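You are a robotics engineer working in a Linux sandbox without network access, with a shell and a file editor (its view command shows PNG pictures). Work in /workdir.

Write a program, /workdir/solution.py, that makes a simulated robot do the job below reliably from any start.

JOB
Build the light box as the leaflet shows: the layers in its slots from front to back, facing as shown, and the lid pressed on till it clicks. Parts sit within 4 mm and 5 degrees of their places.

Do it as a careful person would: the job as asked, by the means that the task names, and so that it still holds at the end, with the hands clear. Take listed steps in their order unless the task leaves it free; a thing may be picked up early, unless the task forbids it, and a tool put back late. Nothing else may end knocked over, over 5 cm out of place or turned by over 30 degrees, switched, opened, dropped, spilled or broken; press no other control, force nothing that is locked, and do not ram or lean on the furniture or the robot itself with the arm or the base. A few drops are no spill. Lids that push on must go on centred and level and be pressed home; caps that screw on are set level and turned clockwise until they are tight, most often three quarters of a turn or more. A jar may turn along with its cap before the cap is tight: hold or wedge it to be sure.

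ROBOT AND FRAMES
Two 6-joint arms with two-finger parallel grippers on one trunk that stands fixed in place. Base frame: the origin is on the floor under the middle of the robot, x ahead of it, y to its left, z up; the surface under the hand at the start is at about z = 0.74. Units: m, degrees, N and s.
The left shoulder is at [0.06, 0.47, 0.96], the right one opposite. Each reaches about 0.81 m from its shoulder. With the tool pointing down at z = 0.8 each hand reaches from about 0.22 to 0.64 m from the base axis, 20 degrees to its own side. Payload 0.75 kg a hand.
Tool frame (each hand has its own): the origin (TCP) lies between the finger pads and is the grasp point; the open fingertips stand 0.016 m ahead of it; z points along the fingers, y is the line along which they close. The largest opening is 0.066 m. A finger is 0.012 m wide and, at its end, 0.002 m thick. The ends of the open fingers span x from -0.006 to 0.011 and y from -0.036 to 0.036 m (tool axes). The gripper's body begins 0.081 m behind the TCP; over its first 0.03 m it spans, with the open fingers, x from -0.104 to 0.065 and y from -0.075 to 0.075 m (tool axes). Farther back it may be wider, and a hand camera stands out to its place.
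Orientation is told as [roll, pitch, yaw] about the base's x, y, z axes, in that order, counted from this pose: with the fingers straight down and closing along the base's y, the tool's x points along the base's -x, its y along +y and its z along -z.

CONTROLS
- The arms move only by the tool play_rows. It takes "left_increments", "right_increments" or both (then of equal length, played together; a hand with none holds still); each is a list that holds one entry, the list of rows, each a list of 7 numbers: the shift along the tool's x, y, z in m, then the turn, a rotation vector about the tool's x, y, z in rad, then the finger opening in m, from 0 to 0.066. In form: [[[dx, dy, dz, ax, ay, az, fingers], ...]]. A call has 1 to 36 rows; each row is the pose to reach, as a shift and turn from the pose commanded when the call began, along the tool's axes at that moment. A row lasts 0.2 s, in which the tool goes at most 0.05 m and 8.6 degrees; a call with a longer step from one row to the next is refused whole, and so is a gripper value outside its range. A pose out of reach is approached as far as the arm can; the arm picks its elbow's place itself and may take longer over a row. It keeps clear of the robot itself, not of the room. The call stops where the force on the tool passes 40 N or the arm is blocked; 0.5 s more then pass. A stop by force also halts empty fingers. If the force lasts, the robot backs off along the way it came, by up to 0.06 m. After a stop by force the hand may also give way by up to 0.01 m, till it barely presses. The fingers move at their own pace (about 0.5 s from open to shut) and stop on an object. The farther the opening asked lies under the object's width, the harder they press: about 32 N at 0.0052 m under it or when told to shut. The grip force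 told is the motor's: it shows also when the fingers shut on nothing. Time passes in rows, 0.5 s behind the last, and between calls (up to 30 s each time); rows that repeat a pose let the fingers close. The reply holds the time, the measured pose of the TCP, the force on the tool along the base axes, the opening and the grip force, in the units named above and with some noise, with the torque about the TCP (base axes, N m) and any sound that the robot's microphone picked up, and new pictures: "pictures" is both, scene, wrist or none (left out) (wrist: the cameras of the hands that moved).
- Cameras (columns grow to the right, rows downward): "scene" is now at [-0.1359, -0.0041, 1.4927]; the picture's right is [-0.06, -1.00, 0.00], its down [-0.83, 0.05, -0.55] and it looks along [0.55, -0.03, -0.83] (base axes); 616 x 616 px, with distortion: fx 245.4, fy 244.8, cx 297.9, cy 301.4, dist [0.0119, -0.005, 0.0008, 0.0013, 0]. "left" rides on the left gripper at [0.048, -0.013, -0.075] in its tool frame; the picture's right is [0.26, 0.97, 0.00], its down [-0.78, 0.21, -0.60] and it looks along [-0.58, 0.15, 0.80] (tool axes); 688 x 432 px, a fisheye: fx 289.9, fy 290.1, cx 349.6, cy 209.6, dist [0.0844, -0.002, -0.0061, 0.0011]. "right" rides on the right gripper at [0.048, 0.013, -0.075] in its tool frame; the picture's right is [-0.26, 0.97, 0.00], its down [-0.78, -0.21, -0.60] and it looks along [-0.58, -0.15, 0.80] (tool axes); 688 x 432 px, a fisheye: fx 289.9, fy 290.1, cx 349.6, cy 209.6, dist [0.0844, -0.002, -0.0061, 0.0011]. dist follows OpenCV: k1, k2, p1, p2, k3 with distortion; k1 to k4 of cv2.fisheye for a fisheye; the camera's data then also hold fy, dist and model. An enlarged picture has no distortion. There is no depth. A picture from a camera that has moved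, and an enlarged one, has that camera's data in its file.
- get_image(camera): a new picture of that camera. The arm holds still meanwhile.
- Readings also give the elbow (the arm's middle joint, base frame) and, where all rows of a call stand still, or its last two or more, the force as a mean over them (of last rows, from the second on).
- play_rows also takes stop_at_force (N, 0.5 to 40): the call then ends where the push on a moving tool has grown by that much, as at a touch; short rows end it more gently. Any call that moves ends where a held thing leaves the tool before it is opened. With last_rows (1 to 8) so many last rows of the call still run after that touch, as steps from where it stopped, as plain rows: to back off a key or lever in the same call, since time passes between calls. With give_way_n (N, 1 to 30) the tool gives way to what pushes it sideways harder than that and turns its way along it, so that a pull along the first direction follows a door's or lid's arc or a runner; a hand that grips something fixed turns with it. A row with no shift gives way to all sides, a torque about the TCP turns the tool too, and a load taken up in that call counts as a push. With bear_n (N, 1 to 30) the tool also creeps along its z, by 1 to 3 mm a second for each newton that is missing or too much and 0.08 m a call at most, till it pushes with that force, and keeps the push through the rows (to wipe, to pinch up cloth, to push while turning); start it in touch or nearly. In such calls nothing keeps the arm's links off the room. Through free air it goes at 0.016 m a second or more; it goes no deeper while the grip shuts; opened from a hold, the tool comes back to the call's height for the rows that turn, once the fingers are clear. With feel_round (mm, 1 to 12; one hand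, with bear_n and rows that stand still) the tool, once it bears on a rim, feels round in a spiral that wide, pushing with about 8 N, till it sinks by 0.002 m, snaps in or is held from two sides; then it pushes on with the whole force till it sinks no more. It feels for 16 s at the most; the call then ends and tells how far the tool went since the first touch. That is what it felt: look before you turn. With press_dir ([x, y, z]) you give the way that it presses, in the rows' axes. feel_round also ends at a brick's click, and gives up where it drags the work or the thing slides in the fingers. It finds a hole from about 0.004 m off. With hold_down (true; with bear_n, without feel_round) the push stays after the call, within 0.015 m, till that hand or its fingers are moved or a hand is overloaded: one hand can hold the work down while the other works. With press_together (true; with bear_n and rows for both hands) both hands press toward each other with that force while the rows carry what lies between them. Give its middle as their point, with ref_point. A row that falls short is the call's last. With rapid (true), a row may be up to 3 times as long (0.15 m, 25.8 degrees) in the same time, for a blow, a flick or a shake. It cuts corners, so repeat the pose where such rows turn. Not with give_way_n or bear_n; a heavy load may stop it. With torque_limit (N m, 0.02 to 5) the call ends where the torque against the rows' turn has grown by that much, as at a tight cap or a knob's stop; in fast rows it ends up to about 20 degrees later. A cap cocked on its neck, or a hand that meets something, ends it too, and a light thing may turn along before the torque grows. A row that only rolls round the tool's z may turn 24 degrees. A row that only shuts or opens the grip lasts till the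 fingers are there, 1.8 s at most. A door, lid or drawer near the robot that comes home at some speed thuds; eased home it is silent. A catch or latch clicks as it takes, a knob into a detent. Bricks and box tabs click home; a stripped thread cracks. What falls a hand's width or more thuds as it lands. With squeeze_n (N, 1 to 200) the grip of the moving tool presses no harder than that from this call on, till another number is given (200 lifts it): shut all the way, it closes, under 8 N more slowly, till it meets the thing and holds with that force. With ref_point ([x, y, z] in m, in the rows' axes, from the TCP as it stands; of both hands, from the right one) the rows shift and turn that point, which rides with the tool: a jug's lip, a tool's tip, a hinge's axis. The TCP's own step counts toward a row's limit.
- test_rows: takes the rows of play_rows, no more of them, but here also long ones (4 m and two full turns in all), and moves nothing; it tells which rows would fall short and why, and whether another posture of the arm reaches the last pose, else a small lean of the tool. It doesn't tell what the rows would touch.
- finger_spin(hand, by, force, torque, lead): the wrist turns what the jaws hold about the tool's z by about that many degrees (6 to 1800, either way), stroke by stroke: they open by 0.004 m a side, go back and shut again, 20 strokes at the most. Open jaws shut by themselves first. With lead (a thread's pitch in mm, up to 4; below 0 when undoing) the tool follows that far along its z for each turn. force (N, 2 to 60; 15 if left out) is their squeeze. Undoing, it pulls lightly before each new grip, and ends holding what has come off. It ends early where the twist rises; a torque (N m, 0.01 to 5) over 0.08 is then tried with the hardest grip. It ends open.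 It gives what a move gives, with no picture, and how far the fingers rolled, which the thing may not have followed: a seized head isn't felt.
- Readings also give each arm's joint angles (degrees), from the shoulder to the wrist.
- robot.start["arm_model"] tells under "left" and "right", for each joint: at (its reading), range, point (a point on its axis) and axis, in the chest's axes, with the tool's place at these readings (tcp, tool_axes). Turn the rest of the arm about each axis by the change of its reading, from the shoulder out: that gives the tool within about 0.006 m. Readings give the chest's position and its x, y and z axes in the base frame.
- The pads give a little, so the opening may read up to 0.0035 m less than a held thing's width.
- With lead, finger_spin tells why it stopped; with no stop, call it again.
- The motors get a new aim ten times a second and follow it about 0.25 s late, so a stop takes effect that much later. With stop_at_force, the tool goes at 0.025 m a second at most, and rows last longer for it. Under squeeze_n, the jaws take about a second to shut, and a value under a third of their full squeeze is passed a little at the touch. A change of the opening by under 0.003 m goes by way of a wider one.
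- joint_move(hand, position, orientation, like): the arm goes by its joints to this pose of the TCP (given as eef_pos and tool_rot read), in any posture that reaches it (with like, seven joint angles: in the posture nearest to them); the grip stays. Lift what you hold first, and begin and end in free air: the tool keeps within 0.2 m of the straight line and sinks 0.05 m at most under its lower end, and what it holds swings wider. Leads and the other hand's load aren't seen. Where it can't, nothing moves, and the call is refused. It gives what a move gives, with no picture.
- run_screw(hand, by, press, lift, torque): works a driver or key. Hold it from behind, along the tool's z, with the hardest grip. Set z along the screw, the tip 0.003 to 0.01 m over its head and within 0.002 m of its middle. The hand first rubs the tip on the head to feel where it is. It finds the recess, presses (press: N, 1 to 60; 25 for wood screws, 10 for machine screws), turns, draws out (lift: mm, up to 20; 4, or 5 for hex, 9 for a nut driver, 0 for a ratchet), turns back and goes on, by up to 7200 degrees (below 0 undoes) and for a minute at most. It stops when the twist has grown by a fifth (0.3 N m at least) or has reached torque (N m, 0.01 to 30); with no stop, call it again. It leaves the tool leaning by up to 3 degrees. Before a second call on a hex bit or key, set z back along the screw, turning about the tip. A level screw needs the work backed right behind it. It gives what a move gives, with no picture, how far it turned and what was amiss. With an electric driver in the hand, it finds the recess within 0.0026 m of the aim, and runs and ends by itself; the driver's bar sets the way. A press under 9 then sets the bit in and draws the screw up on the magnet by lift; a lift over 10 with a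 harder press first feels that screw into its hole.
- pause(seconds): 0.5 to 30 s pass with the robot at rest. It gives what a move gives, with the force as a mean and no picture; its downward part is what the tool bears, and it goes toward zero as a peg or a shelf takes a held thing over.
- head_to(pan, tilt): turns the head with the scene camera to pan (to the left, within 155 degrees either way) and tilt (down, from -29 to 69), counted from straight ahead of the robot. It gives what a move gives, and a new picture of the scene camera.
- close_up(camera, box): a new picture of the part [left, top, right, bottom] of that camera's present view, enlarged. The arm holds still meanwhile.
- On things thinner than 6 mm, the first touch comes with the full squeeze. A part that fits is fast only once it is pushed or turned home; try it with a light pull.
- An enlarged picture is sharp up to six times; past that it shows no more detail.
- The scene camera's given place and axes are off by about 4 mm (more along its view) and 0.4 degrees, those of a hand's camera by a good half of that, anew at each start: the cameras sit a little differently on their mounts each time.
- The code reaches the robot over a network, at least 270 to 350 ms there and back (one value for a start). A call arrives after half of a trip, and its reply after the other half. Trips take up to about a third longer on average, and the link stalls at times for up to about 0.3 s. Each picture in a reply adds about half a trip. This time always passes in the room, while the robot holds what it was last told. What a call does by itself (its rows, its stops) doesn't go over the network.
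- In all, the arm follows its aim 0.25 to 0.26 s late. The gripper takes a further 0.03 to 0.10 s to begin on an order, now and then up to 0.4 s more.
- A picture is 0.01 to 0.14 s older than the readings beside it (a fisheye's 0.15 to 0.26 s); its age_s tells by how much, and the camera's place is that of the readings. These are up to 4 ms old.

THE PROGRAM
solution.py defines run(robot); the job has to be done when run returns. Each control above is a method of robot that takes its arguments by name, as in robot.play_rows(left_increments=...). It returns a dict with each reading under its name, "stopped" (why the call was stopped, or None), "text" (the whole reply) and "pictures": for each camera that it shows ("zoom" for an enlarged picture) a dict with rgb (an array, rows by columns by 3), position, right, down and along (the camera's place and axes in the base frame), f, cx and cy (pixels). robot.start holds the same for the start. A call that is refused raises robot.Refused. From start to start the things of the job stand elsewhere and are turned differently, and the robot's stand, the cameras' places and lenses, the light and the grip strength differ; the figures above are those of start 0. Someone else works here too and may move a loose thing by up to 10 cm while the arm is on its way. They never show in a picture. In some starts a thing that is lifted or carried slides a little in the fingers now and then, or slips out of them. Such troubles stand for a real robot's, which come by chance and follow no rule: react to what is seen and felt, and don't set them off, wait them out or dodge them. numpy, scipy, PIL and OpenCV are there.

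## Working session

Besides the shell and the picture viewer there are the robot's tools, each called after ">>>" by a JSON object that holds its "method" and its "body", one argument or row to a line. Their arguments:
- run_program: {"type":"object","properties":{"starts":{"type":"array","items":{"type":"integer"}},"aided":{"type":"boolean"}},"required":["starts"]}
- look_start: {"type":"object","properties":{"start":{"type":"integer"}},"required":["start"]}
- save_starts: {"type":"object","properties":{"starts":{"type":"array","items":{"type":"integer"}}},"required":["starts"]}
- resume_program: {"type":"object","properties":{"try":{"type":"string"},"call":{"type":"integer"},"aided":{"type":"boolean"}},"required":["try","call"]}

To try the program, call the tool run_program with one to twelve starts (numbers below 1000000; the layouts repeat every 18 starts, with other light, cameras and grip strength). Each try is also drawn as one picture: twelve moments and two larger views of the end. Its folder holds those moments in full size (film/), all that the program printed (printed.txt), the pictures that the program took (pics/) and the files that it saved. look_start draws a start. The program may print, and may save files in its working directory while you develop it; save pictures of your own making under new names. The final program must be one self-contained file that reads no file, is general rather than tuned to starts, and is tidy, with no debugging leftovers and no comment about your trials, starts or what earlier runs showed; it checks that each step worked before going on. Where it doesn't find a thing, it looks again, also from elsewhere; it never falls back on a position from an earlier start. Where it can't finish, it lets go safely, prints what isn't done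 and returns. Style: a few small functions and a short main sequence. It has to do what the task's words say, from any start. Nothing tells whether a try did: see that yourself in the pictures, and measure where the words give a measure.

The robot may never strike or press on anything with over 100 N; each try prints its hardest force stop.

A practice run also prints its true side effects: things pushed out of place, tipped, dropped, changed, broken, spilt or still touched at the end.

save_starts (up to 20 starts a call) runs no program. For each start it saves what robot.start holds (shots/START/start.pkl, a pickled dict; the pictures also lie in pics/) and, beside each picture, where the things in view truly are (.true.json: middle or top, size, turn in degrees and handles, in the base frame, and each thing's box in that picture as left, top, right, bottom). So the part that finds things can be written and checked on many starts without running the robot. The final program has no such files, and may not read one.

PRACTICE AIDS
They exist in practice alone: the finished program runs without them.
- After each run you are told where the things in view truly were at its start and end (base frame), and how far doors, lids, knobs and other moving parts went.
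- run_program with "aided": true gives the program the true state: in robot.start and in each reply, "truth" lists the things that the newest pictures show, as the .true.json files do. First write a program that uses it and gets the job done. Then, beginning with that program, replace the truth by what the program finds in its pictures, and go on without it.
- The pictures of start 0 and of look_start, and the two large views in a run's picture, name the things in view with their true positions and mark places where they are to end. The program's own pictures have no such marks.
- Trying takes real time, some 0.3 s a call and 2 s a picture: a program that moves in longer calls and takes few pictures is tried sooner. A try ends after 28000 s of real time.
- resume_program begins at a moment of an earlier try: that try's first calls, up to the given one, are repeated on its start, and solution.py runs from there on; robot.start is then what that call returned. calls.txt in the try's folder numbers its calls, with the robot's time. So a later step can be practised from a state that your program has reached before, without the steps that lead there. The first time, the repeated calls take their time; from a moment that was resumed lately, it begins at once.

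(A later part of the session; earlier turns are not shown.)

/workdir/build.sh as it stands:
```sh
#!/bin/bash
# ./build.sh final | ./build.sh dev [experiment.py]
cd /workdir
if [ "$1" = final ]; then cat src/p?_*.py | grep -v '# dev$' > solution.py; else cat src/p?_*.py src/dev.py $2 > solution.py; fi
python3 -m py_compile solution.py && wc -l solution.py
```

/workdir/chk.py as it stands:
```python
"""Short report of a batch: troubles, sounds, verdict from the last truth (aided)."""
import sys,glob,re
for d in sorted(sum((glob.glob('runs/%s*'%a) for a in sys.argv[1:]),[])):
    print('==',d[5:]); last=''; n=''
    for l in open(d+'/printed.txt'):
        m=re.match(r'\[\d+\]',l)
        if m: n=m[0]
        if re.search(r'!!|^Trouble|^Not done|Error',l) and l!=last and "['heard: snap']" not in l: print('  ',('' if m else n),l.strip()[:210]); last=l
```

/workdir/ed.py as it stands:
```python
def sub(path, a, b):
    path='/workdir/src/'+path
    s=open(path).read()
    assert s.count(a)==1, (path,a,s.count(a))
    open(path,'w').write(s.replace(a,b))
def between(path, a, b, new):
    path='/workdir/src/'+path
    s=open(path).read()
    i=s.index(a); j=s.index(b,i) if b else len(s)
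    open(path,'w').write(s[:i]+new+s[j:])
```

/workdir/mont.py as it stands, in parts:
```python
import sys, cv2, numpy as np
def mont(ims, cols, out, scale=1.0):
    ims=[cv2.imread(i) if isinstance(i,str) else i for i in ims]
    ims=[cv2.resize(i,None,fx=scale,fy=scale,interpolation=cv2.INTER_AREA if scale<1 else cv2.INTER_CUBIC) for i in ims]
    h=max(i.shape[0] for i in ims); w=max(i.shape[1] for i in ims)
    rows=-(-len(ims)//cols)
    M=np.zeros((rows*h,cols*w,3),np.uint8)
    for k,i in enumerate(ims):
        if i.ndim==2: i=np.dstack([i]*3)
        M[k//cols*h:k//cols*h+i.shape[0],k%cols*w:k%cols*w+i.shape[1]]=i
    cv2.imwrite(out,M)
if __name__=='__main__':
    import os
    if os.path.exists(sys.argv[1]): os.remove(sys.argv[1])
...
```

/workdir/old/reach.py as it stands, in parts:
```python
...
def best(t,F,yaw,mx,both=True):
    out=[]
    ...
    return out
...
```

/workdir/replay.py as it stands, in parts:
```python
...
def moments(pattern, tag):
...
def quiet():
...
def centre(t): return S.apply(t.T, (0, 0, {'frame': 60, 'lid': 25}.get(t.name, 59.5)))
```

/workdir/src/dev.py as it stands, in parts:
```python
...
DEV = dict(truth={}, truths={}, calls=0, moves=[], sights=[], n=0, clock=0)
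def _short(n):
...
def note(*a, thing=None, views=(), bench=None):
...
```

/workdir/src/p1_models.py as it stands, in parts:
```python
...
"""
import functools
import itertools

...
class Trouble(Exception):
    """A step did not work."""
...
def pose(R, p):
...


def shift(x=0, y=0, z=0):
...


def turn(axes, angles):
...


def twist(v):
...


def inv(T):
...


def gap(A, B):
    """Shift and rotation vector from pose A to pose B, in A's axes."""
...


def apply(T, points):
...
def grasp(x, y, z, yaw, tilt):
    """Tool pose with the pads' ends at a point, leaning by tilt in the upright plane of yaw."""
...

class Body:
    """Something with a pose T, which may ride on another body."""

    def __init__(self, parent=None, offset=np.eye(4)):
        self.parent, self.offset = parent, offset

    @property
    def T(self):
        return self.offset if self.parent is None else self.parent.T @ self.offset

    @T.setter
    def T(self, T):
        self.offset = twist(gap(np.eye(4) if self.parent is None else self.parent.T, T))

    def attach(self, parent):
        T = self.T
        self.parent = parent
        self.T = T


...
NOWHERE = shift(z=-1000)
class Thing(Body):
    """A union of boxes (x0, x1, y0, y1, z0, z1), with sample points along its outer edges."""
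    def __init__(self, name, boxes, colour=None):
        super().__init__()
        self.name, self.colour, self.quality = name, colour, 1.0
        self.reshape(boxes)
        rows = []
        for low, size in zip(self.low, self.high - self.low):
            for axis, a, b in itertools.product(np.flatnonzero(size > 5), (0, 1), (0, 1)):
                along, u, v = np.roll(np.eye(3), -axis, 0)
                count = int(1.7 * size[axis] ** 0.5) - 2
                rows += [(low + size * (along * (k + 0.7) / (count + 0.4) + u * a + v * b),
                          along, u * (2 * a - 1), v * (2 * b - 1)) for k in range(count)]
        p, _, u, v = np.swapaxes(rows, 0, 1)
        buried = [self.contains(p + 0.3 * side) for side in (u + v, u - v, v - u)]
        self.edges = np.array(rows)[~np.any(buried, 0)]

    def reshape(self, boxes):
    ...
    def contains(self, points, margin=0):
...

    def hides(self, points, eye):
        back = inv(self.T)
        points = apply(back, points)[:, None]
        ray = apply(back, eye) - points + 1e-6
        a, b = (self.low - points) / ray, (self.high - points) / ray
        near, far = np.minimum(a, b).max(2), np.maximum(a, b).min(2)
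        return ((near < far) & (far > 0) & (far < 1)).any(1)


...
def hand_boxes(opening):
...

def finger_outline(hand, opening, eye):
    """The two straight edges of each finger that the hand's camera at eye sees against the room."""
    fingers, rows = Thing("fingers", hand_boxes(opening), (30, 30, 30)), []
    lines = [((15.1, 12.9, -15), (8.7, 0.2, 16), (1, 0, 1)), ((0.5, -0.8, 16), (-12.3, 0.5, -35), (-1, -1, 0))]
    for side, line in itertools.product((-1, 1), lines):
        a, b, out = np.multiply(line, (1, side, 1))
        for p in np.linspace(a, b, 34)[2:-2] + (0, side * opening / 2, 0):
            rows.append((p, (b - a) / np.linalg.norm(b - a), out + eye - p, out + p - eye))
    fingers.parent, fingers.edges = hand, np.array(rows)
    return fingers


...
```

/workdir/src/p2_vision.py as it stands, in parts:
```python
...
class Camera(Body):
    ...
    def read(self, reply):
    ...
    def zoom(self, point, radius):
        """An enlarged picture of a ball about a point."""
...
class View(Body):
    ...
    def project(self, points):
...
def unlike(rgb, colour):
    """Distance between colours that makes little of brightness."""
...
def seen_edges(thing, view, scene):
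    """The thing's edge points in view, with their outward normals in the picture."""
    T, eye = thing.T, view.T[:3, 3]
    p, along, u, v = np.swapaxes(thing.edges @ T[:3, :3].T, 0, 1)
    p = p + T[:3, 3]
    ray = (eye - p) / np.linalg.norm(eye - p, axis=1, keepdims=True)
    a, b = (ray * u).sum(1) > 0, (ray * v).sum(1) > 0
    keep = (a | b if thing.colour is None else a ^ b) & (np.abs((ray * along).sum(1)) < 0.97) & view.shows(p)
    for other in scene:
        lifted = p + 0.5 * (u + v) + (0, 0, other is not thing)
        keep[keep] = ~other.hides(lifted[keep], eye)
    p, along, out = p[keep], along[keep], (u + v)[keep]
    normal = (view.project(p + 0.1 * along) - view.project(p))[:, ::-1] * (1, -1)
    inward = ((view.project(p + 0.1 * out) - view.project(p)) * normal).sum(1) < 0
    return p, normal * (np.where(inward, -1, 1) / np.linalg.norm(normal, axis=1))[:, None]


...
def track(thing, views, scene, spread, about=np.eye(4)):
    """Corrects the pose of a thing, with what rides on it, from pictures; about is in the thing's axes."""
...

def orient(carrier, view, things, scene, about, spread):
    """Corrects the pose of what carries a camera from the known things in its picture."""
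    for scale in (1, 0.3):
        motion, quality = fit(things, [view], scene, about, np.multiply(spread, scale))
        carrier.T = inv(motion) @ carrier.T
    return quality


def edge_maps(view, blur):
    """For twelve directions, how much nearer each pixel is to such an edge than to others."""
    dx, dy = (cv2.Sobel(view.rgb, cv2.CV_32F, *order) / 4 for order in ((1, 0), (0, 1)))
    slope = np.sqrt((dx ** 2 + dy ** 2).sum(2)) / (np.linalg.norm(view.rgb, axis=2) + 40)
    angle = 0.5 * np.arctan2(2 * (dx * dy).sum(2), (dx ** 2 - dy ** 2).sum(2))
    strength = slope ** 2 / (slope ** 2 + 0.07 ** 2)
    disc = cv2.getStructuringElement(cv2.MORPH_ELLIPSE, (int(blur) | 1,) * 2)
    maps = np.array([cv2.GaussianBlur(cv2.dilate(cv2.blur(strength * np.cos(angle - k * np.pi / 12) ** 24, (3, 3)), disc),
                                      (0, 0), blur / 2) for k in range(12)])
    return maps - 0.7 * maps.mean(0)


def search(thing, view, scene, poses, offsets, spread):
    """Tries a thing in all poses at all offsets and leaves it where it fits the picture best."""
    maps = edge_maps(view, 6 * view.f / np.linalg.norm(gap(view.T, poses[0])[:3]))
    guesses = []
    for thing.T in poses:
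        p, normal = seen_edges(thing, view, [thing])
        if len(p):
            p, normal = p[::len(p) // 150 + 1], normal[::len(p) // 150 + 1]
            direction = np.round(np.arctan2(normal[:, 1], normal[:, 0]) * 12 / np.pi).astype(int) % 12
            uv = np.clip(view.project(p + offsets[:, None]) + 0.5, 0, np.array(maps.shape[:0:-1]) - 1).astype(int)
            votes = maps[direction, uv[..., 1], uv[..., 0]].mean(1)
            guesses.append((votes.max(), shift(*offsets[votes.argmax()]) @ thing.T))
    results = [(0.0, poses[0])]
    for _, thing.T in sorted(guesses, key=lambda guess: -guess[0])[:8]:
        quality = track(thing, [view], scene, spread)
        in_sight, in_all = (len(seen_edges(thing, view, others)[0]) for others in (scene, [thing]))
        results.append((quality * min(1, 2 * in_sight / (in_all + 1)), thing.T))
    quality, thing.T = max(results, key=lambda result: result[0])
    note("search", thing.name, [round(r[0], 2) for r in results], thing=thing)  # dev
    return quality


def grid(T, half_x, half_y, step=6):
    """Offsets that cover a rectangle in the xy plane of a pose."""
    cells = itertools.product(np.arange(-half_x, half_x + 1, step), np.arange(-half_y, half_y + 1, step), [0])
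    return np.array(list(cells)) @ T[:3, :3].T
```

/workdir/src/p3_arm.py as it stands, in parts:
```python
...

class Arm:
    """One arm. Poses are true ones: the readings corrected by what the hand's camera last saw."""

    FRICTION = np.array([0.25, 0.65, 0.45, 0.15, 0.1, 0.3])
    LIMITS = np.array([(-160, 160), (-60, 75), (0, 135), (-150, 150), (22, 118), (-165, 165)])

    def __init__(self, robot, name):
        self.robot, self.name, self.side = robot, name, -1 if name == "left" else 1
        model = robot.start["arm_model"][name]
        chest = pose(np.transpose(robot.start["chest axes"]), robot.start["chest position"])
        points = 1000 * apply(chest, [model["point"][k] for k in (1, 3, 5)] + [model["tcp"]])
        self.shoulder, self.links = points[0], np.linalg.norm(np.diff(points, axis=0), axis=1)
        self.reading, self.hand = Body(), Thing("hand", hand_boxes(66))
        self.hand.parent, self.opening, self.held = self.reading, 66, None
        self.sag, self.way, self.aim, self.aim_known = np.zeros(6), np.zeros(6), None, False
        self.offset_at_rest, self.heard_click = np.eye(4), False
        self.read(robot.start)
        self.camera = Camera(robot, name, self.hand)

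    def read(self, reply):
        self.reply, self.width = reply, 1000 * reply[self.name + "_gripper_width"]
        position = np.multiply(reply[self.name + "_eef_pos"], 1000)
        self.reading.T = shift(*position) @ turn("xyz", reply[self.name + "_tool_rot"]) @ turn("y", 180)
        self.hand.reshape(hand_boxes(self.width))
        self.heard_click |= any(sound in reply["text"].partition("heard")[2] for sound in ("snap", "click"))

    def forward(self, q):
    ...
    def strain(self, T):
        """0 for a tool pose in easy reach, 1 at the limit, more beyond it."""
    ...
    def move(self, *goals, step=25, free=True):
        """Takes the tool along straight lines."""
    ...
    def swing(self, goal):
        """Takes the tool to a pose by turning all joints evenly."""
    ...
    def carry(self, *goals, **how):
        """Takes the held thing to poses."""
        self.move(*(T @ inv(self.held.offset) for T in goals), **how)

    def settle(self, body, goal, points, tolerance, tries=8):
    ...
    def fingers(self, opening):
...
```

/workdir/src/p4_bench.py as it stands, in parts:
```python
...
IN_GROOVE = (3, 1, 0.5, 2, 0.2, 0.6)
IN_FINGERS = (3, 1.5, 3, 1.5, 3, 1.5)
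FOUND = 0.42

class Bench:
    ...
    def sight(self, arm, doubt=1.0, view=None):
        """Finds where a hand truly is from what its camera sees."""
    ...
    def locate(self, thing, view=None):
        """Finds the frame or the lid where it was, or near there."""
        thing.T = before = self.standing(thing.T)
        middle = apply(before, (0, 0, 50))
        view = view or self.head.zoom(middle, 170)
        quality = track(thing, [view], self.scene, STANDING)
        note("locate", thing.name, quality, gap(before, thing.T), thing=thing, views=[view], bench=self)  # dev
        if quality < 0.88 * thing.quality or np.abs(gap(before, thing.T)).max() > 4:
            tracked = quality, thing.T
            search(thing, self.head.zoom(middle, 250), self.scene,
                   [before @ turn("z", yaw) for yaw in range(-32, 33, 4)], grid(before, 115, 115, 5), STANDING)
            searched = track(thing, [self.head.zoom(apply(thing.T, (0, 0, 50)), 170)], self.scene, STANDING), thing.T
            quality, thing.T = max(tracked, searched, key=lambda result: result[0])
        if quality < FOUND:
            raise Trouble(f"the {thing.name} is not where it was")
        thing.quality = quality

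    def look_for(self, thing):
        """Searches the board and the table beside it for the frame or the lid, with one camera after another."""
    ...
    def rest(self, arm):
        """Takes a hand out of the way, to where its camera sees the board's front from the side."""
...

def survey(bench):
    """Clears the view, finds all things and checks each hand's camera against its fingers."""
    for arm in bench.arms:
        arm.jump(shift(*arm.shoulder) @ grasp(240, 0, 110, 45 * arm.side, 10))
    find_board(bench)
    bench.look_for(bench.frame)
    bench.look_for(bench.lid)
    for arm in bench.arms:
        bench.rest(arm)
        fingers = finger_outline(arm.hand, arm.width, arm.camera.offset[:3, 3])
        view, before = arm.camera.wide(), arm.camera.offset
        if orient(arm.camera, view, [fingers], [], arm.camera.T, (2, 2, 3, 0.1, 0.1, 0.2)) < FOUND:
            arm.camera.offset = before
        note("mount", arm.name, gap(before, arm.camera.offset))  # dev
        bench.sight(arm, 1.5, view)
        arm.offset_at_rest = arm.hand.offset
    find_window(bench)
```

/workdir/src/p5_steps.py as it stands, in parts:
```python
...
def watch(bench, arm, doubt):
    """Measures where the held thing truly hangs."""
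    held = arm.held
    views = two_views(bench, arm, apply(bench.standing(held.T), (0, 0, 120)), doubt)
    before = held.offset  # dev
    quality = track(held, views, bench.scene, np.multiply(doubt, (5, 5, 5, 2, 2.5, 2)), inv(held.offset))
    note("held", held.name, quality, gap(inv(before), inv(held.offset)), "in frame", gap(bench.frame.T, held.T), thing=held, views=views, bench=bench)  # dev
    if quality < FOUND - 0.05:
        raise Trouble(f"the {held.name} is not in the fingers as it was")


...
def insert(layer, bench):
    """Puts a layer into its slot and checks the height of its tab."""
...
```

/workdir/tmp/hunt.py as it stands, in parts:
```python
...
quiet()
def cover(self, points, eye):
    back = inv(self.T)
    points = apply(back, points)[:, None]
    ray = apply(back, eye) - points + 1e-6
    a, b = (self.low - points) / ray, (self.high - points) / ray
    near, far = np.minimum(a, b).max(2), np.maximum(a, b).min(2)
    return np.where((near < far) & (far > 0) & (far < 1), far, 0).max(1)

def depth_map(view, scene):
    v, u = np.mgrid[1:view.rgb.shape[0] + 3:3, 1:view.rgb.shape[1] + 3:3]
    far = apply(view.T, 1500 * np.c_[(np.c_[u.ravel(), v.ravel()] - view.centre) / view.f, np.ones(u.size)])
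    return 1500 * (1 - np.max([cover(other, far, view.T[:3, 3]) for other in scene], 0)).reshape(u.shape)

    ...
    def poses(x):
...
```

```bash
cd /workdir; python3 chk.py 016 | cut -c1-160; grep -h "window" runs/016_*/printed.txt | cut -c1-30 | tr '\n' ' '; echo; grep -h "press" runs/016_*/printed.txt | cut -c1-100; grep -v "^ *$" runs/016_start94/printed.txt | grep -A26 "snapshot close_lid" | cut -c1-220
```

```text
== 016_start100
   [27] Trouble: the lid has been moved
== 016_start102
== 016_start103
== 016_start104
== 016_start107
   [374] Trouble: the lid has been moved
== 016_start80
== 016_start90
== 016_start92
== 016_start93
== 016_start94
   [416] Trouble: the lid is not in the fingers as it was
   [419] Trouble: holding
   [425] Not done: press the lid on
== 016_start95
== 016_start97
[20] window [0.66, 0.2] | est- [20] window [0.73, 0.34] | est [20] window [0.6, 0.09] | est- [20] window [0.76, 0.22] | est [20] window [0.5, 0.3] | est-t [20] window [0.43, 0.27] | est [20] window [0.25, 0.42] | est [20] window [0.54, 0.28] | est [20] window [0.45, 0.18] | est [20] window [0.58, 0.04] | est [20] window [0.36, 0.15] | est [20] window [0.69, 0.07] | est 
[403] press 16 [  1.4   1.6 112.1   0.2  -0.1   0.2] [-1.8, 3.5, 17.2] [-2.3, 3.0, 15.8]
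[405] press 1 [  1.4   1.3 112.2  -0.    0.1   0.4] [-1.0, 2.3, 4.7] [-1.7, 2.9, 4.5]
[404] press 16 [  1.3   1.  111.2   1.7  -1.1  -0.4] [-1.3, 1.2, 16.2] [-1.5, 1.6, 16.5]
[406] press 22 [  1.1   1.2 110.2   1.9  -1.4  -0.4] [-3.7, 3.7, 22.5] [-3.0, 3.5, 21.8]
[408] press 1 [  0.8   0.8 110.2   1.5  -0.9  -0.4] [-2.6, 3.5, 3.6] [-3.0, 3.1, 2.8]
[396] press 16 [  0.4   0.5 112.7   0.3  -0.1   0.1] [-0.2, -0.2, 16.3] [-0.4, 0.8, 16.5]
[398] press 1 [  0.2   0.1 112.7   0.1   0.2   0.1] [-4.5, 7.5, 3.4] [-4.7, 6.1, 3.2]
[394] press 16 [  0.2  -0.9 111.3   0.4   0.8  -0.1] [-2.5, 1.8, 16.6] [-2.3, 1.7, 17.1]
[396] press 1 [  0.3  -1.1 111.5   0.3   0.9  -0.1] [-4.7, 3.4, -0.2] [-4.7, 3.8, 0.7]
[410] press 16 [  2.    1.8 110.8   2.2  -0.9  -0.3] [-3.0, 0.1, 16.8] [-2.6, 0.0, 16.4]
[412] press 22 [  3.    4.9 108.1   3.1  -1.3  -0.4] [-4.5, 1.9, 22.9] [-4.3, 2.1, 23.0]
[414] press 1 [  3.    4.7 108.    2.5  -0.9  -0.3] [-6.4, 5.5, 2.9] [-5.8, 5.9, 1.1]
[387] press 16 [  1.6   0.4 110.1   1.   -0.7   0.4] [-1.7, 1.7, 16.0] [-1.5, 1.2, 14.8]
[389] press 22 [  2.    0.5 108.1   1.1  -0.9   0.5] [-5.0, 3.5, 22.3] [-5.3, 4.2, 21.2]
[391] press 1 [  1.4  -0.4 108.    0.6  -0.4   0.5] [-4.7, 4.0, 1.9] [-4.6, 4.2, 2.3]
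[417] press 16 [ -1.4   0.1 110.5   1.5   0.2  -0.3] [-3.1, -4.4, 16.2] [-4.0, -4.5, 15.2]
[419] press 1 [ -1.4   0.  110.7   1.2  -0.1  -0.5] [-2.6, -3.8, 3.6] [-2.2, -4.6, 5.3]
[402] press 16 [  0.9   0.6 112.8   0.6  -0.3   0.1] [0.4, -0.4, 16.4] [-0.9, 1.3, 17.2]
[404] press 22 [  0.8   0.8 111.8   0.9  -0.6   0.1] [-2.3, 3.7, 24.0] [-3.2, 3.6, 22.1]
[406] press 1 [  0.5   0.2 111.7   0.3   0.1   0.1] [-4.5, 3.9, 2.7] [-3.5, 5.2, 3.3]
[400] press 16 [ -2.2   0.6 109.9   1.    1.4   0.1] [-2.3, 0.6, 16.9] [-1.4, -0.5, 15.8]
[402] press 1 [ -1.9   0.3 110.    0.8   1.2   0.1] [-1.9, -1.5, 3.7] [-1.5, -1.4, 6.2]
Not done: press the lid on
[393] press 16 [  5.3   4.4 110.8   2.7  -2.1  -0.1] [-1.6, 1.3, 16.4] [-1.4, 1.4, 16.2]
[395] press 22 [  7.5   6.3 110.2   3.4  -3.   -0.1] [-3.0, 3.7, 22.3] [-3.0, 4.1, 20.8]
[397] press 1 [  6.9   5.8 110.3   2.9  -2.3  -0. ] [-1.9, 3.8, 2.9] [-2.1, 3.9, 3.1]
[436] press 16 [  2.6   2.3 109.6   1.7  -1.4   0.1] [-1.5, 0.8, 15.7] [-0.7, 1.6, 16.4]
[438] press 1 [  2.    1.7 109.9   1.5  -1.2   0.1] [-4.0, 3.5, 2.8] [-3.9, 3.9, 4.2]
[388] snapshot close_lid
[391] locate lid 0.51 [-0.2  0.  -0.2  0.2 -0.2  0. ] | est-true [ 5.2 -2.7  2.9] yaw 2.7 -177.0 tilt 0
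[391] lid grasp right 0.19 [  -0.6    1.1   50.4 -150.1   86.6   15.8]
[393] locate lid 0.52 [ 0.   0.  -0.2  0.2 -0.2 -0. ] | est-true [ 5.2 -2.7  2.9] yaw 2.7 -177.0 tilt 0
[394] sight right [0.61] [ 8.8  4.2  0.1 -1.3  5.3  2.8] change [-3.6  5.4 -6.5 -4.7  1.9 -0.1]
[396] locate lid 0.51 [-0.1 -0.  -0.2  0.2 -0.2 -0. ] | est-true [ 5.1 -2.7  2.9] yaw 2.6 -177.0 tilt 0
[397] sight right [0.67] [ 4.8  4.1  0.9 -1.9  4.9  0.9] change [-4.   0.1  0.4 -0.4 -0.3 -1.9]
[399] settle 1 [0.  0.7 0.3]
[400] took lid 24.7 [ 0.1 -0.2  0.8 -0.   0.  -0.1] | est-true [ 4.1 -3.7  2.9] yaw 2.6 -177.0 tilt 0
[405] locate frame 0.58 [ 0.1  1.9  0.5 -0.2  0.  -0.3] | est-true [ 3.2 -2.2  3.6] yaw -90.2 -90.0 tilt 0
[405] sight left [0.59] [-3.4  1.8 -0.3 -0.1 -0.5 -3.1] change [ 1.8  7.4  1.2  0.8  0.3 -0.6]
[405] held lid 0.38 [11.8 -2.4 -4.7  2.   0.5 -1.3] in frame [ -7.7   2.2 143.8  -0.8   1.7  -0.3] | est-true [ 2.2 -2.4 -3.6] yaw -90.5 88.0 tilt 9
[409] settle 4 [0.4 0.8 0.4]
[414] settle 5 [0.2 0.4 1. ]
[416] locate frame 0.56 [0.1 0.1 0.3 0.  0.1 0.1] | est-true [ 3.2 -2.4  3.4] yaw -90.0 -90.0 tilt 0
[416] sight left [0.6] [-3.5  1.5 -0.6 -0.2 -0.5 -3.1] change [-0.1 -0.2 -0.4 -0.1  0.  -0. ]
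[416] held lid 0.35 [ 0.  -0.5  1.5  0.4  0.2  0.7] in frame [ -0.8  -0.5 125.9  -0.2   0.2   0.8] | est-true [ 2.7 -2.7 -2.7] yaw -89.2 89.0 tilt 10
Trouble: the lid is not in the fingers as it was
[416] snapshot stuck
[417] stuck
[418] stuck
[419] stuck
Trouble: holding
[419] snapshot stuck
[420] stuck
[421] stuck
[422] stuck
```

```bash
cd /workdir && python3 - <<'E'
import glob,re,numpy as np
for d in sorted(glob.glob('runs/01[1246]_*')):
    prev=None
    for l in open(d+'/printed.txt'):
        m=re.match(r'\[(\d+)\] held (\D+) ([\d.]+) \[(.*?)\] in frame \[(.*?)\].*true \[(.*?)\].*tilt (\d+)',l)
        if m:
            ch=np.array(m[4].split(),float); first=prev!=m[2]; prev=m[2]
            if int(m[7])>5 or float(m[3])<0.46 or (not first and np.abs(ch).max()>4): print(d[5:],first,l.strip()[:175])
E
python3 stats.py 016
```

```text
011_start50 True [169] held purple layer 0.89 [-6.9  1.4 -6.8 -0.1 -8.9  0.1] in frame [ 19.7 -14.3 131.1  -0.4  -8.9   0.2] | est-true [-3.2 -3.2  2.3] yaw -91.4 -91.0 tilt 9
012_start56 True [162] held blue layer 0.08 [ 2.6 -3.6  5.7 -1.2 -1.5 -3.3] in frame [ -2.3 -19.5 155.9   0.3   1.4  -3.8] | est-true [-4.4  1.3 79.1] yaw -93.8 -93.0 tilt 33
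012_start58 True [400] held lid 0.61 [-8.8  5.7 -3.   9.5  1.3 -2.3] in frame [ -7.7  -0.8 145.2   9.1  -1.4  -1.8] | est-true [-4.   2.5 -1.2] yaw -79.4 101.0 tilt 8
012_start61 True [237] held pink layer 0.8 [-2.7 -5.5 -2.6  2.2 -5.7  1.2] in frame [-13.8   6.7 138.8   0.9   5.8   1.9] | est-true [ 1.1 -2.3 -2.7] yaw -87.2 -87.0 tilt 6
012_start61 True [402] held lid 0.49 [ 3.7 -3.8 -6.9  5.9  0.8  0.9] in frame [ -5.3   2.2 143.2   3.5   4.6   2.1] | est-true [ 5.2 -2.1 -9.1] yaw -87.1 -86.0 tilt 7
012_start63 False [118] held black layer 0.64 [ 1.2  5.1  0.4  0.6  0.  -0.3] in frame [ -0.2 -31.3 110.6  -0.7  -0.1  -0.3] | est-true [ 7.1 -4.8  8.1] yaw -89.7 -89.0 tilt 1
012_start66 False [115] held black layer 0.65 [-1.5  5.2 -5.5  0.9 -0.   0.2] in frame [ -1.  -30.2 104.6   0.3   0.2   0.4] | est-true [ 1.1  0.8 -8.2] yaw -88.0 -88.0 tilt 0
012_start66 True [173] held purple layer 0.9 [ 0.7  1.6 -3.1 -0.2 -6.3 -0.5] in frame [ 11.6 -11.4 139.   -0.1  -6.6  -0.4] | est-true [-2.7 -0.1 -2.9] yaw -88.7 -89.0 tilt 7
012_start70 True [73] held clear pane 0.44 [ 2.9  3.4  0.7  0.1  0.9 -0.6] in frame [  0.3 -46.7 149.2   0.4  -0.9  -0.9] | est-true [-14.3  -6.3  10.5] yaw -91.1 -91.0 tilt 1
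016_start103 False [117] held black layer 0.59 [ 1.4  6.2  0.7  1.  -0.4 -0.3] in frame [ -0.1 -31.  128.6  -0.4  -0.2   0.2] | est-true [ 1.3 -0.4  2.8] yaw -88.5 -89.0 tilt 0
016_start103 False [124] held black layer 0.85 [-2.4 -6.5 -1.4 -1.5  0.1  0.2] in frame [ -0.6 -30.8 109.4   1.7   0.6  -0. ] | est-true [-3.1 -0.8  3.1] yaw -88.9 -89.0 tilt 1
016_start94 True [405] held lid 0.38 [11.8 -2.4 -4.7  2.   0.5 -1.3] in frame [ -7.7   2.2 143.8  -0.8   1.7  -0.3] | est-true [ 2.2 -2.4 -3.6] yaw -90.5 88.0 tilt 9
016_start94 False [416] held lid 0.35 [ 0.  -0.5  1.5  0.4  0.2  0.7] in frame [ -0.8  -0.5 125.9  -0.2   0.2   0.8] | est-true [ 2.7 -2.7 -2.7] yaw -89.2 89.0 tilt 10
016_start100 sight 0.51/0.58 loc lid 0.36/0.85 loc frame 0.54/0.62 hel clear 0.47/0.53 sea clear 0.65/0.65 hel card 0.75/0.86 sea card 0.61/0.85 hel lid 0.51/0.53 ent 2.1
      hel clear [2.2 1.  1. ] sea clear [0.2 0.5 2.2] hel card [1.1 1.4 1.6] sea card [0.8 0.6 2.2] hel lid [0.9 0.7 5.4]
016_start102 sight 0.53/0.59 loc lid 0.81/0.83 loc frame 0.57/0.61 hel clear 0.49/0.50 sea clear 0.73/0.73 hel card 0.75/0.88 sea card 0.78/0.85 hel lid 0.58/0.67 ent 1.4
      hel clear [1.8 0.3 0.6] sea clear [0.7 0.5 2.1] hel card [1.2 0.9 1.7] sea card [0.7 1.  1.6] hel lid [1.3 1.  2.5]
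016_start103 sight 0.51/0.60 loc lid 0.76/0.79 loc frame 0.50/0.61 hel clear 0.49/0.50 sea clear 0.71/0.71 hel card 0.59/0.85 sea card 0.73/0.81 hel lid 0.58/0.58 ent 2.2
      hel clear [1.6 1.5 0.5] sea clear [0.1 0.3 2.1] hel card [1.9 0.9 1.4] sea card [1.6 1.1 2.6] hel lid [0.6 0.6 0.7]
016_start104 sight 0.51/0.59 loc lid 0.71/0.73 loc frame 0.47/0.56 hel clear 0.51/0.54 sea clear 0.72/0.72 hel card 0.62/0.82 sea card 0.69/0.83 hel lid 0.51/0.56 ent 0.9
      hel clear [2.7 0.2 0.5] sea clear [0.2 0.5 2.6] hel card [2.1 1.9 1.7] sea card [1.8 0.7 1.4] hel lid [1.9 0.9 1.3]
016_start107 sight 0.48/0.60 loc lid 0.04/0.75 loc frame 0.43/0.56 hel clear 0.50/0.55 sea clear 0.67/0.67 hel card 0.68/0.85 sea card 0.80/0.85 hel lid 0.51/0.54 ent 1.2
      hel clear [3.2 0.2 0.4] sea clear [0.4 0.5 2. ] hel card [1.5 0.8 1.3] sea card [1.8 1.1 1.5] hel lid [1.4 0.5 2.3]
016_start80 sight 0.47/0.60 loc lid 0.72/0.75 loc frame 0.51/0.57 hel clear 0.54/0.55 sea clear 0.69/0.69 hel card 0.73/0.85 sea card 0.80/0.85 hel lid 0.60/0.69 ent 1.8
      hel clear [1.9 0.5 0.3] sea clear [1.1 0.7 1.9] hel card [1.2 0.9 1.2] sea card [0.9 1.  0.9] hel lid [1.2 0.5 2.8]
016_start90 sight 0.48/0.60 loc lid 0.51/0.53 loc frame 0.48/0.60 hel clear 0.49/0.50 sea clear 0.70/0.70 hel card 0.72/0.85 sea card 0.75/0.83 hel lid 0.47/0.52 ent 1.6
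      hel clear [1.4 0.5 0.8] sea clear [0.2 0.5 2.5] hel card [2.  1.  3.4] sea card [1.5 0.3 2.4] hel lid [3.5 0.6 2.7]
016_start92 sight 0.56/0.62 loc lid 0.75/0.77 loc frame 0.53/0.59 hel clear 0.52/0.54 sea clear 0.71/0.71 hel card 0.77/0.87 sea card 0.74/0.83 hel lid 0.59/0.59 ent 1.8
      hel clear [2.4 0.7 0.4] sea clear [0.  0.3 2.1] hel card [1.9 0.9 2. ] sea card [0.9 0.9 1.6] hel lid [0.5 0.7 0.7]
016_start93 sight 0.55/0.59 loc lid 0.52/0.54 loc frame 0.51/0.60 hel clear 0.49/0.49 sea clear 0.69/0.69 hel card 0.75/0.85 sea card 0.78/0.81 hel lid 0.47/0.52 ent 3.3
      hel clear [1.6 0.3 1. ] sea clear [0.8 0.2 2.4] hel card [1.9 0.7 1.2] sea card [1.3 0.5 0.6] hel lid [2.1 0.1 3. ]
016_start94 sight 0.55/0.60 loc lid 0.48/0.52 loc frame 0.41/0.61 hel clear 0.49/0.51 sea clear 0.73/0.73 hel card 0.75/0.88 sea card 0.80/0.85 hel lid 0.35/0.36 ent 2.9
      hel clear [2.1 1.2 0.8] sea clear [0.7 0.7 1.9] hel card [1.2 1.2 1.3] sea card [1.7 0.6 1.9] hel lid [1.  0.3 7.2]
016_start95 sight 0.50/0.59 loc lid 0.75/0.76 loc frame 0.56/0.60 hel clear 0.49/0.51 sea clear 0.67/0.67 hel card 0.77/0.87 sea card 0.75/0.83 hel lid 0.52/0.54 ent 1.4
      hel clear [1.8 0.4 0.8] sea clear [0.9 0.  1.9] hel card [0.9 0.8 1. ] sea card [1.5 0.7 1.3] hel lid [3.5 0.7 2.3]
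016_start97 sight 0.53/0.59 loc lid 0.79/0.80 loc frame 0.44/0.61 hel clear 0.51/0.52 sea clear 0.66/0.66 hel card 0.70/0.89 sea card 0.70/0.85 hel lid 0.49/0.53 ent 3.1
      hel clear [1.6 0.9 0.4] sea clear [0.6 0.6 1.9] hel card [1.2 0.9 2. ] sea card [1.2 0.9 2.5] hel lid [1.2 0.2 2.8]
```

```bash
cd /workdir && python3 - <<'E'
from ed import *
between('p2_vision.py','    results = [(0.0, poses[0])]\n','def grid(','''    guesses = [T for _, T in sorted(guesses, key=lambda guess: -guess[0])[:8]]
    return choose(thing, guesses or poses[:1], [view], scene, spread)


''')
sub('p2_vision.py','def orient(','''def choose(thing, guesses, views, scene, spread, about=np.eye(4)):
    """Tracks a thing from several guesses and leaves it where it is in sight and fits best."""
    results = []
    for thing.T in guesses:
        quality = track(thing, views, scene, spread, about)
        in_sight, in_all = (sum(len(seen_edges(thing, view, others)[0]) for view in views) for others in (scene, [thing]))
        results.append((quality * min(1, 2 * in_sight / (in_all + 1)), thing.T))
    quality, thing.T = max(results, key=lambda result: result[0])
    note("choose", thing.name, [round(r[0], 2) for r in results], thing=thing)  # dev
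    return quality


def orient(''')
sub('p5_steps.py','''    quality = track(held, views, bench.scene, np.multiply(doubt, (5, 5, 5, 2, 2.5, 2)), inv(held.offset))
''','''    pivot = shift(*inv(held.offset)[:3, 3])
    guesses = [held.T @ pivot @ slide @ inv(pivot) for slide in SLIDES]
    quality = choose(held, guesses, views, bench.scene, np.multiply(doubt, IN_FINGERS), inv(held.offset))
''')
sub('p4_bench.py','IN_FINGERS = (3, 1.5, 3, 1.5, 3, 1.5)\n','IN_FINGERS = (5, 5, 5, 2, 2.5, 2)\nSLIDES = [turn("xy", angles) for angles in itertools.product((0, -6, 6), repeat=2)] + [turn("y", a) for a in (-14, 14)]\n')
E
./build.sh dev; cat > tmp/w.py <<'E'
import sys; sys.path.insert(0,'/workdir')
from replay import *
import time
quiet()
log=[]
S.note=lambda *a,**k: log.append(a)
for d,n,b,t in moments(sys.argv[1],'watch'):
    arm,=[a for a in b.arms if a.held]; h=arm.held
    if S._short(h.name) not in sys.argv[2:]: continue
    first=(d,h.name)!=globals().get('prev'); prev=(d,h.name)
    log.clear(); t0=time.time()
    b.locate=lambda th,v: S.track(th,[v],b.scene,S.STANDING)
    try: S.watch(b,arm,1.0 if first else 0.5)
    except S.Trouble as e: print(d[5:],n,e); continue
    q=[a for a in log if a[0]=='choose'][-1][2]
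    e=centre(h)-np.array(t[S._short(h.name)]['centre'])*1000-centre(b.frame)+np.array(t['frame']['centre'])*1000
    tilt=np.degrees(np.arccos(h.T[2,2]))
    if np.abs(e).max()>2.5 or max(q)-q[0]>0.03: print(d[5:],n,h.name,'q0 %.2f best %.2f'%(q[0],max(q)),e,'tilt %.1f'%tilt,t[S._short(h.name)]['tilt'],'%.1fs'%(time.time()-t0),flush=True)
E
(OMP_NUM_THREADS=1 python3 tmp/w.py 016 lid black > tmp/h1.txt 2>&1 & OMP_NUM_THREADS=1 python3 tmp/w.py 016 clear white > tmp/h2.txt 2>&1; wait); cat tmp/h1.txt tmp/h2.txt
```

```text
1120 solution.py
016_start100 392 lid q0 0.52 best 0.52 [-4.2 -0.5 -0.9] tilt 1.2 1 0.8s
016_start104 374 lid q0 0.49 best 0.49 [-2.3 -0.8  3.6] tilt 0.5 2 1.5s
016_start107 406 lid q0 0.51 best 0.51 [-0.4 -0.4 -3.8] tilt 0.4 0 0.8s
016_start80 383 lid q0 0.69 best 0.69 [-1.1 -0.4 -3. ] tilt 0.5 0 0.8s
016_start90 119 black layer q0 0.74 best 0.74 [-1.  -0.7 -3.8] tilt 0.6 1 0.7s
016_start90 391 lid q0 0.54 best 0.54 [-2.8  0.   0. ] tilt 1.2 1 0.7s
016_start90 397 lid q0 0.52 best 0.53 [-3.7 -0.5 -0.3] tilt 4.1 4 0.7s
016_start90 402 lid q0 0.48 best 0.48 [ 0.  -0.3 -2.9] tilt 1.3 1 0.8s
016_start90 413 lid q0 0.47 best 0.48 [-1.2  0.1 -3.5] tilt 3.0 1 0.8s
016_start92 383 lid q0 0.51 best 0.55 [ 0.8  0.  -0.9] tilt 1.3 1 1.0s
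016_start93 383 lid q0 0.47 best 0.48 [-2.1  0.2 -2.5] tilt 3.6 4 1.0s
016_start93 389 lid q0 0.50 best 0.50 [-1.2 -0.2 -3. ] tilt 0.2 2 0.8s
016_start93 396 lid q0 0.51 best 0.54 [-1.4 -0.4 -3.6] tilt 2.4 1 0.8s
016_start94 414 lid q0 0.35 best 0.48 [ 1.8 -0.9 -0.8] tilt 8.7 10 0.8s
016_start95 389 lid q0 0.52 best 0.53 [-0.5  0.2 -2.7] tilt 4.1 0 0.8s
016_start97 432 lid q0 0.50 best 0.52 [-0.5 -0.1 -4.5] tilt 1.7 1 0.8s
016_start104 75 clear pane q0 0.55 best 0.56 [-3.   0.1  0.4] tilt 1.9 1 1.0s
016_start90 79 clear pane q0 0.45 best 0.45 [-1.6 -0.7 -2.6] tilt 1.2 2 0.8s
016_start90 84 clear pane q0 0.52 best 0.52 [-0.8  0.3 -5.1] tilt 0.1 2 0.8s
016_start95 82 clear pane q0 0.49 best 0.51 [-2.6 -1.2 -1.7] tilt 2.8 1 0.9s
016_start97 326 white diffuser q0 0.69 best 0.72 [-0.7 -0.7 -0.7] tilt 0.7 1 0.7s
```

```bash
cd /workdir && ls runs/016_start93/ov | grep held | tail -4 && python3 mont.py tmp/a.jpg 2 1.0 $(ls runs/016_start93/ov/*held* | tail -4 | head -2)
```

```text
0391_held0.jpg
0391_held1.jpg
0398_held0.jpg
0398_held1.jpg
```

View /workdir/tmp/a.jpg

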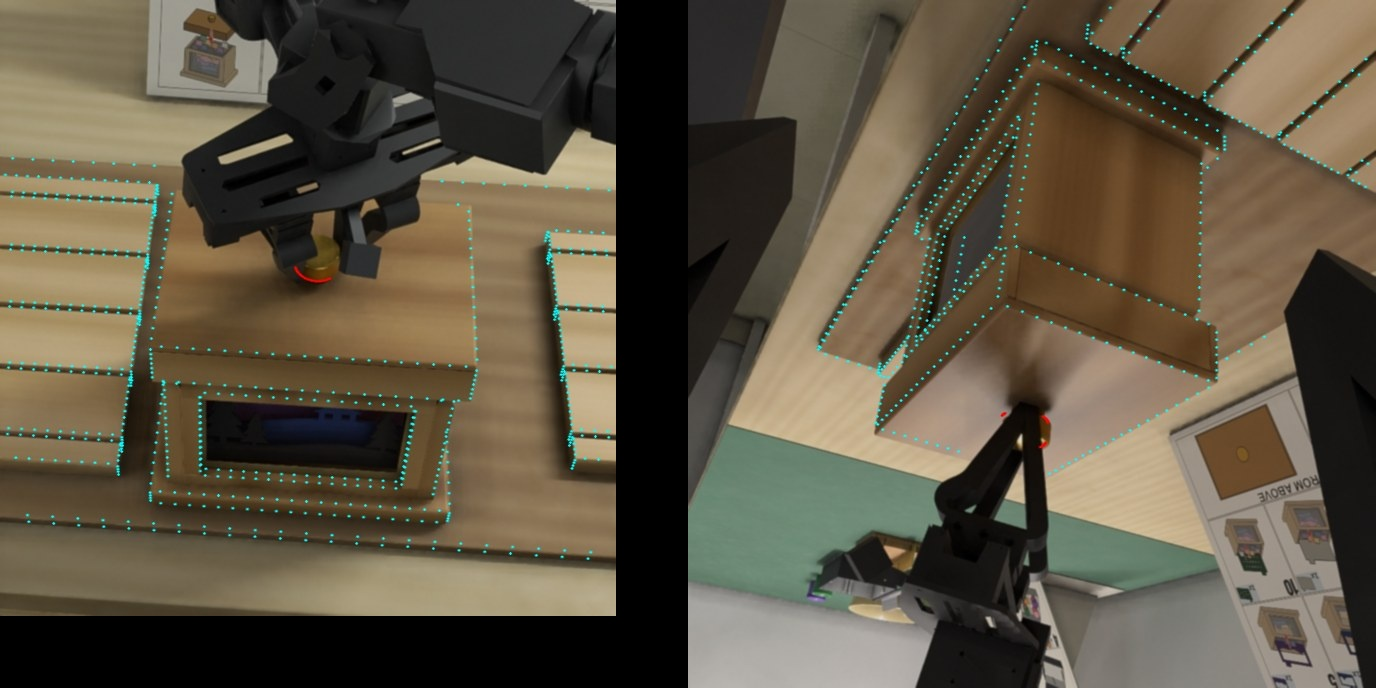

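```bash
cd /workdir && cp -r src old/src_v2 && python3 - <<'E'
from ed import *
# ---- models
sub('p1_models.py','import functools\n','import contextlib\nimport functools\n')
sub('p1_models.py','''        self.name, self.colour, self.quality = name, colour, 1.0
''','''        self.name, self.colour, self.quality = name, colour, 1.0
        self.lost, self.fallen, self.trail = False, False, []
''')
sub('p1_models.py','''    def hides(self, points, eye):
''','''    def cover(self, points, eye):
        """For each point, the share of its way to the eye that lies behind this thing."""
''')
sub('p1_models.py','''        return ((near < far) & (far > 0) & (far < 1)).any(1)
''','''        return np.where((near < far) & (far > 0) & (far < 1), far, 0).max(1)

    def lose(self, how):
        self.lost = True
        raise Trouble(f"the {self.name} {how}")
''')
sub('p1_models.py','''class Body:
''','''def raised(tool, height):
    """A tool pose moved upward in the plane between its fingers."""
    up = np.array([0, 0, 1]) - tool[2, 1] * tool[:3, 1]
    return shift(*(height * up / (np.linalg.norm(up) + 1e-6))) @ tool


class Body:
''')
sub('p1_models.py','''def finger_outline(''','''@functools.lru_cache
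def hand_points(opening):
    return Thing("hand", hand_boxes(opening)).edges[:, 0]


def crowding(things, tool, opening, margin):
    """How many points of a hand in this pose would come within a margin of the things."""
    return sum(thing.contains(apply(inv(thing.T) @ tool, hand_points(opening)), margin).sum() for thing in things)


def finger_outline(''')
# ---- vision
sub('p2_vision.py','keep[keep] = ~other.hides(lifted[keep], eye)','keep[keep] = other.cover(lifted[keep], eye) == 0')
between('p2_vision.py','def edge_maps(','def search(','''def edge_maps(view, count):
    """The strength of the picture's edges whose normals point in each of so many directions, 15 degrees apart."""
    dx, dy = (cv2.Sobel(view.rgb, cv2.CV_32F, *order) / 4 for order in ((1, 0), (0, 1)))
    slope = np.sqrt((dx ** 2 + dy ** 2).sum(2)) / (np.linalg.norm(view.rgb, axis=2) + 40)
    angle = 0.5 * np.arctan2(2 * (dx * dy).sum(2), (dx ** 2 - dy ** 2).sum(2))
    return [slope ** 2 / (slope ** 2 + 0.07 ** 2) * np.cos(angle - k * np.pi / 12) ** 24 for k in range(count)]


def widen(maps, view, T, width):
    """Edge maps with the edges smeared to a width, measured at the distance of pose T."""
    pixels = width * view.f / np.linalg.norm(gap(view.T, T)[:3])
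    disc = cv2.getStructuringElement(cv2.MORPH_ELLIPSE, (int(pixels) | 1,) * 2)
    return np.array([cv2.GaussianBlur(cv2.dilate(cv2.blur(m, (3, 3)), disc), (0, 0), pixels / 2) for m in maps])


''')
sub('p2_vision.py','''    maps = edge_maps(view, 6 * view.f / np.linalg.norm(gap(view.T, poses[0])[:3]))
''','''    maps = widen(edge_maps(view, 12), view, poses[0], 6)
    maps -= 0.7 * maps.mean(0)
''')
open('src/p2_vision.py','a').write('''class Traces:
    """The edges in a picture that no known thing explains and that may be the rim of a missing thing."""

    def __init__(self, thing, view, scene):
        self.view, self.edges = view, np.float32(np.random.default_rng(0).permutation(thing.edges)[:90])
        v, u = np.mgrid[1:view.rgb.shape[0] + 3:3, 1:view.rgb.shape[1] + 3:3]
        far = apply(view.T, 1500 * np.c_[(np.c_[u.ravel(), v.ravel()] - view.centre) / view.f, np.ones(u.size)])
        self.depth = 1500 * (1 - np.max([other.cover(far, view.T[:3, 3]) for other in scene], 0)).reshape(u.shape)
        self.depth[[0, -2, -1]] = self.depth[:, [0, -2, -1]] = 0
        new = np.ones(view.rgb.shape[:2], np.float32)
        for p, normal in (seen_edges(other, view, scene) for other in scene):
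            for uv, along in zip(view.project(p) + 0.5, normal[:, ::-1] * (6, -6)):
                cv2.line(new, np.int32(uv - along).tolist(), np.int32(uv + along).tolist(), 0, 3)
        self.maps = np.array(edge_maps(view, 24)) * new
        if thing.colour is not None:
            d = unlike(view.rgb, thing.colour)
            for strength, angle in zip(self.maps, np.radians(range(0, 360, 15))):
                step = np.round([3 * np.sin(angle), 3 * np.cos(angle)]).astype(int)
                inside, outside = np.roll(d, step, (0, 1)), np.roll(d, -step, (0, 1))
                strength *= (inside < outside) * np.exp(-np.maximum(inside - 0.12, 0) ** 2 / 0.02)

    def support(self, maps, R, t):
        """For many poses of the thing, how much of its rim lies on the traces (given as widened maps)."""
        view, (p, _, u, v), back = self.view, np.swapaxes(self.edges, 0, 1), inv(self.view.T)
        R, t = np.float32(back[:3, :3] @ R), np.float32(apply(back, t))
        eye, size = -(t[:, None] @ R)[:, 0], np.ptp(p, axis=0)
        facing = np.minimum(1, 2 * np.abs(eye) @ (size.min() / size) / np.linalg.norm(eye, axis=1))
        sense = np.float32(eye @ v.T > (p * v).sum(1)) - (eye @ u.T > (p * u).sum(1))
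        (x, y, z), (dx, dy, dz) = np.swapaxes(R @ p.T + t[..., None], 0, 1), np.swapaxes(R @ np.cross(u, v).T, 0, 1)
        z = np.maximum(z, 1)
        nx, ny = sense * (dy - y * dz / z), sense * (x * dz / z - dx)
        direction = np.round(np.arctan2(ny, nx) * 12 / np.pi).astype(int) % 24
        column, row = (np.clip(centre + view.f * a / z + 0.5, 0, end - 1).astype(int)
                       for centre, a, end in zip(view.centre, (x, y), maps.shape[:0:-1]))
        in_sight = z < self.depth[row // 3, column // 3] + 5
        return facing * ((maps[direction, row, column] - 0.05) * np.hypot(nx, ny) * in_sight).mean(1)


def hunt(thing, views, scene, guess, spread):
    """Finds a thing in any pose about a guess at its middle, by letting a swarm of poses climb onto its traces."""
    random, middle, guesses = np.random.default_rng(0), thing.edges[:, 0].mean(0), [thing.T]
    thing.T = NOWHERE
    traces = [Traces(thing, view, scene) for view in views]

    def rate(x):
        R = guess[:3, :3] @ Rotation.from_rotvec(x[:, 3:], degrees=True).as_matrix()
        return sum(t.support(m, R, apply(guess, x[:, :3]) - R @ middle) for t, m in zip(traces, maps))

    x = random.normal(size=(60000, 6)) * spread
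    for width, count in ((16, 5000), (10, 2000), (6, 600), (4, 200)):
        maps = [widen(t.maps, t.view, guess, width) for t in traces]
        x = x[np.argsort(-rate(x))]
        x = x[np.sort(np.unique(x // (2 * width), axis=0, return_index=True)[1])[:count]]
        votes = rate(x)
        for _ in range(40):
            moved = x + random.normal(size=x.shape) * random.uniform(0, 0.8 * width, (len(x), 1))
            new = rate(moved)
            x[new > votes], votes = moved[new > votes], np.maximum(new, votes)
    for _ in range(10):
        best = x[votes.argmax()]
        guesses.append(guess @ twist(best) @ shift(*-middle))
        votes[np.abs(x - best).max(1) < 8] = -1
    results = []
    for thing.T in guesses:
        quality = track(thing, views, scene, (3, 3, 3, 3, 3, 3), shift(*middle))
        results.append((quality * rate(gap(guess, thing.T @ shift(*middle))[None])[0], quality, thing.T))
    _, quality, thing.T = max(results, key=lambda result: result[0])
    note("hunt", thing.name, " ".join("%.2f/%.2f" % r[:2] for r in results), thing=thing)  # dev
    return quality


''')
# ---- arm
sub('p3_arm.py','''class Arm:
''','''class Listener:
    """The robot, with a note of whether any of its replies told of a click."""

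    def __init__(self, robot):
        self.robot, self.start, self.Refused, self.clicked = robot, robot.start, robot.Refused, False

    def __getattr__(self, control):
        def call(**arguments):
            reply = getattr(self.robot, control)(**arguments)
            self.clicked |= any(sound in reply["text"].partition("heard")[2] for sound in ("snap", "click"))
            return reply
        return call


class Arm:
''')
sub('p3_arm.py','''        self.offset_at_rest, self.heard_click = np.eye(4), False
''','''        self.offset_at_rest, self.grip, self.origin, self.unloaded = np.eye(4), None, None, None
''')
sub('p3_arm.py','''        self.heard_click |= any(sound in reply["text"].partition("heard")[2] for sound in ("snap", "click"))
''','')
sub('p3_arm.py','''        self.move(*(T @ inv(self.held.offset) for T in goals), **how)
''','''        self.held.trail = [self.held.T]
        self.move(*(T @ inv(self.held.offset) for T in goals), **how)
        if not self.holds():
            self.held.lose("slipped out of the fingers")

    def holds(self):
        """Whether there is anything between the shut fingers."""
        for _ in range(3):
            if self.width > 0.35:
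                return True
            self.read(self.robot.pause(seconds=0.5))
        return False
''')
# ---- bench
sub('p4_bench.py','''        """Finds the frame or the lid where it was, or near there."""
''','''        """Finds the frame or the lid standing where it was, or near there."""
''')
sub('p4_bench.py','''            raise Trouble(f"the {thing.name} is not where it was")
        thing.quality = quality
''','''            thing.T = before
            thing.lose("is not where it was")
        thing.quality = quality

    def confirm(self, thing):
        """Looks whether a thing still stands in its place."""
        if thing.fallen:
            return
        if thing not in self.layers:
            self.locate(thing)
        elif track(thing, [self.head.zoom(apply(thing.T, (0, 0, 70)), 150)], self.scene, IN_GROOVE) < FOUND:
            thing.lose("is not where it was")
''')
sub('p4_bench.py','''def survey(bench):
''','''def views_from_above(bench, places):
    """Pictures of places on the board from both hands, which hover on several sides of them."""
    views = []
    for arm in bench.arms:
        for (x, y), yaw in itertools.product(places, (100, 20)):
            tool = bench.board.T @ grasp(x, y, 80, 90 + yaw * arm.side, 25) @ shift(z=-220)
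            if arm.strain(tool) < 1:
                arm.swing(tool)
                with contextlib.suppress(Trouble):
                    views.append(bench.sight(arm, 1.2))
                    views[-1].freeze()
        bench.rest(arm)
    return views


def find_again(bench, thing):
    """Finds a lost thing: the lid or a layer in any pose below the way it was carried, else by a wide search."""
    ends = [gap(bench.board.T, T)[:2] for T in thing.trail + [thing.T]]
    middle, last = np.mean(ends, 0), thing.T
    guess = pose(last[:3, :3], apply(bench.board.T, (*middle, 70)))
    spread = np.r_[np.ptp(ends, axis=0) / 3 + 40, 40, 40, 50, 25]
    thing.parent, thing.offset, thing.edges, thing.fallen = None, NOWHERE, thing.outline, False
    if thing is not bench.frame:
        views = views_from_above(bench, ends if np.ptp(ends, axis=0).max() > 100 else [middle])
        views.append(bench.head.zoom(guess[:3, 3], 3 * spread[:2].max() + 80))
        thing.T = last
        DEV["hunt"](bench, thing, views, guess, spread)  # dev
        thing.fallen = hunt(thing, views, bench.things, guess, spread) > FOUND
        note("fallen", thing.name, gap(bench.board.T, thing.T), views=views, bench=bench)  # dev
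    if not thing.fallen:
        thing.T = last
        if thing in bench.layers:
            thing.lose("was not found")
        bench.look_for(thing)
    thing.lost, thing.trail = False, []


def survey(bench):
''')
E
grep -n "hides\|heard_click\|\.outline" src/p*.py; grep -v "^ *$" runs/012_start56/printed.txt | grep -B3 -A3 "width blue" | cut -c1-150
```

```text
src/p1_models.py:246:        self.outline, self.tab_outline = self.edges, self.edges[self.edges[:, 0, 2] > 103]
src/p4_bench.py:176:    thing.parent, thing.offset, thing.edges, thing.fallen = None, NOWHERE, thing.outline, False
src/p5_steps.py:259:    arm.heard_click = False
src/p5_steps.py:274:        if arm.heard_click:
```

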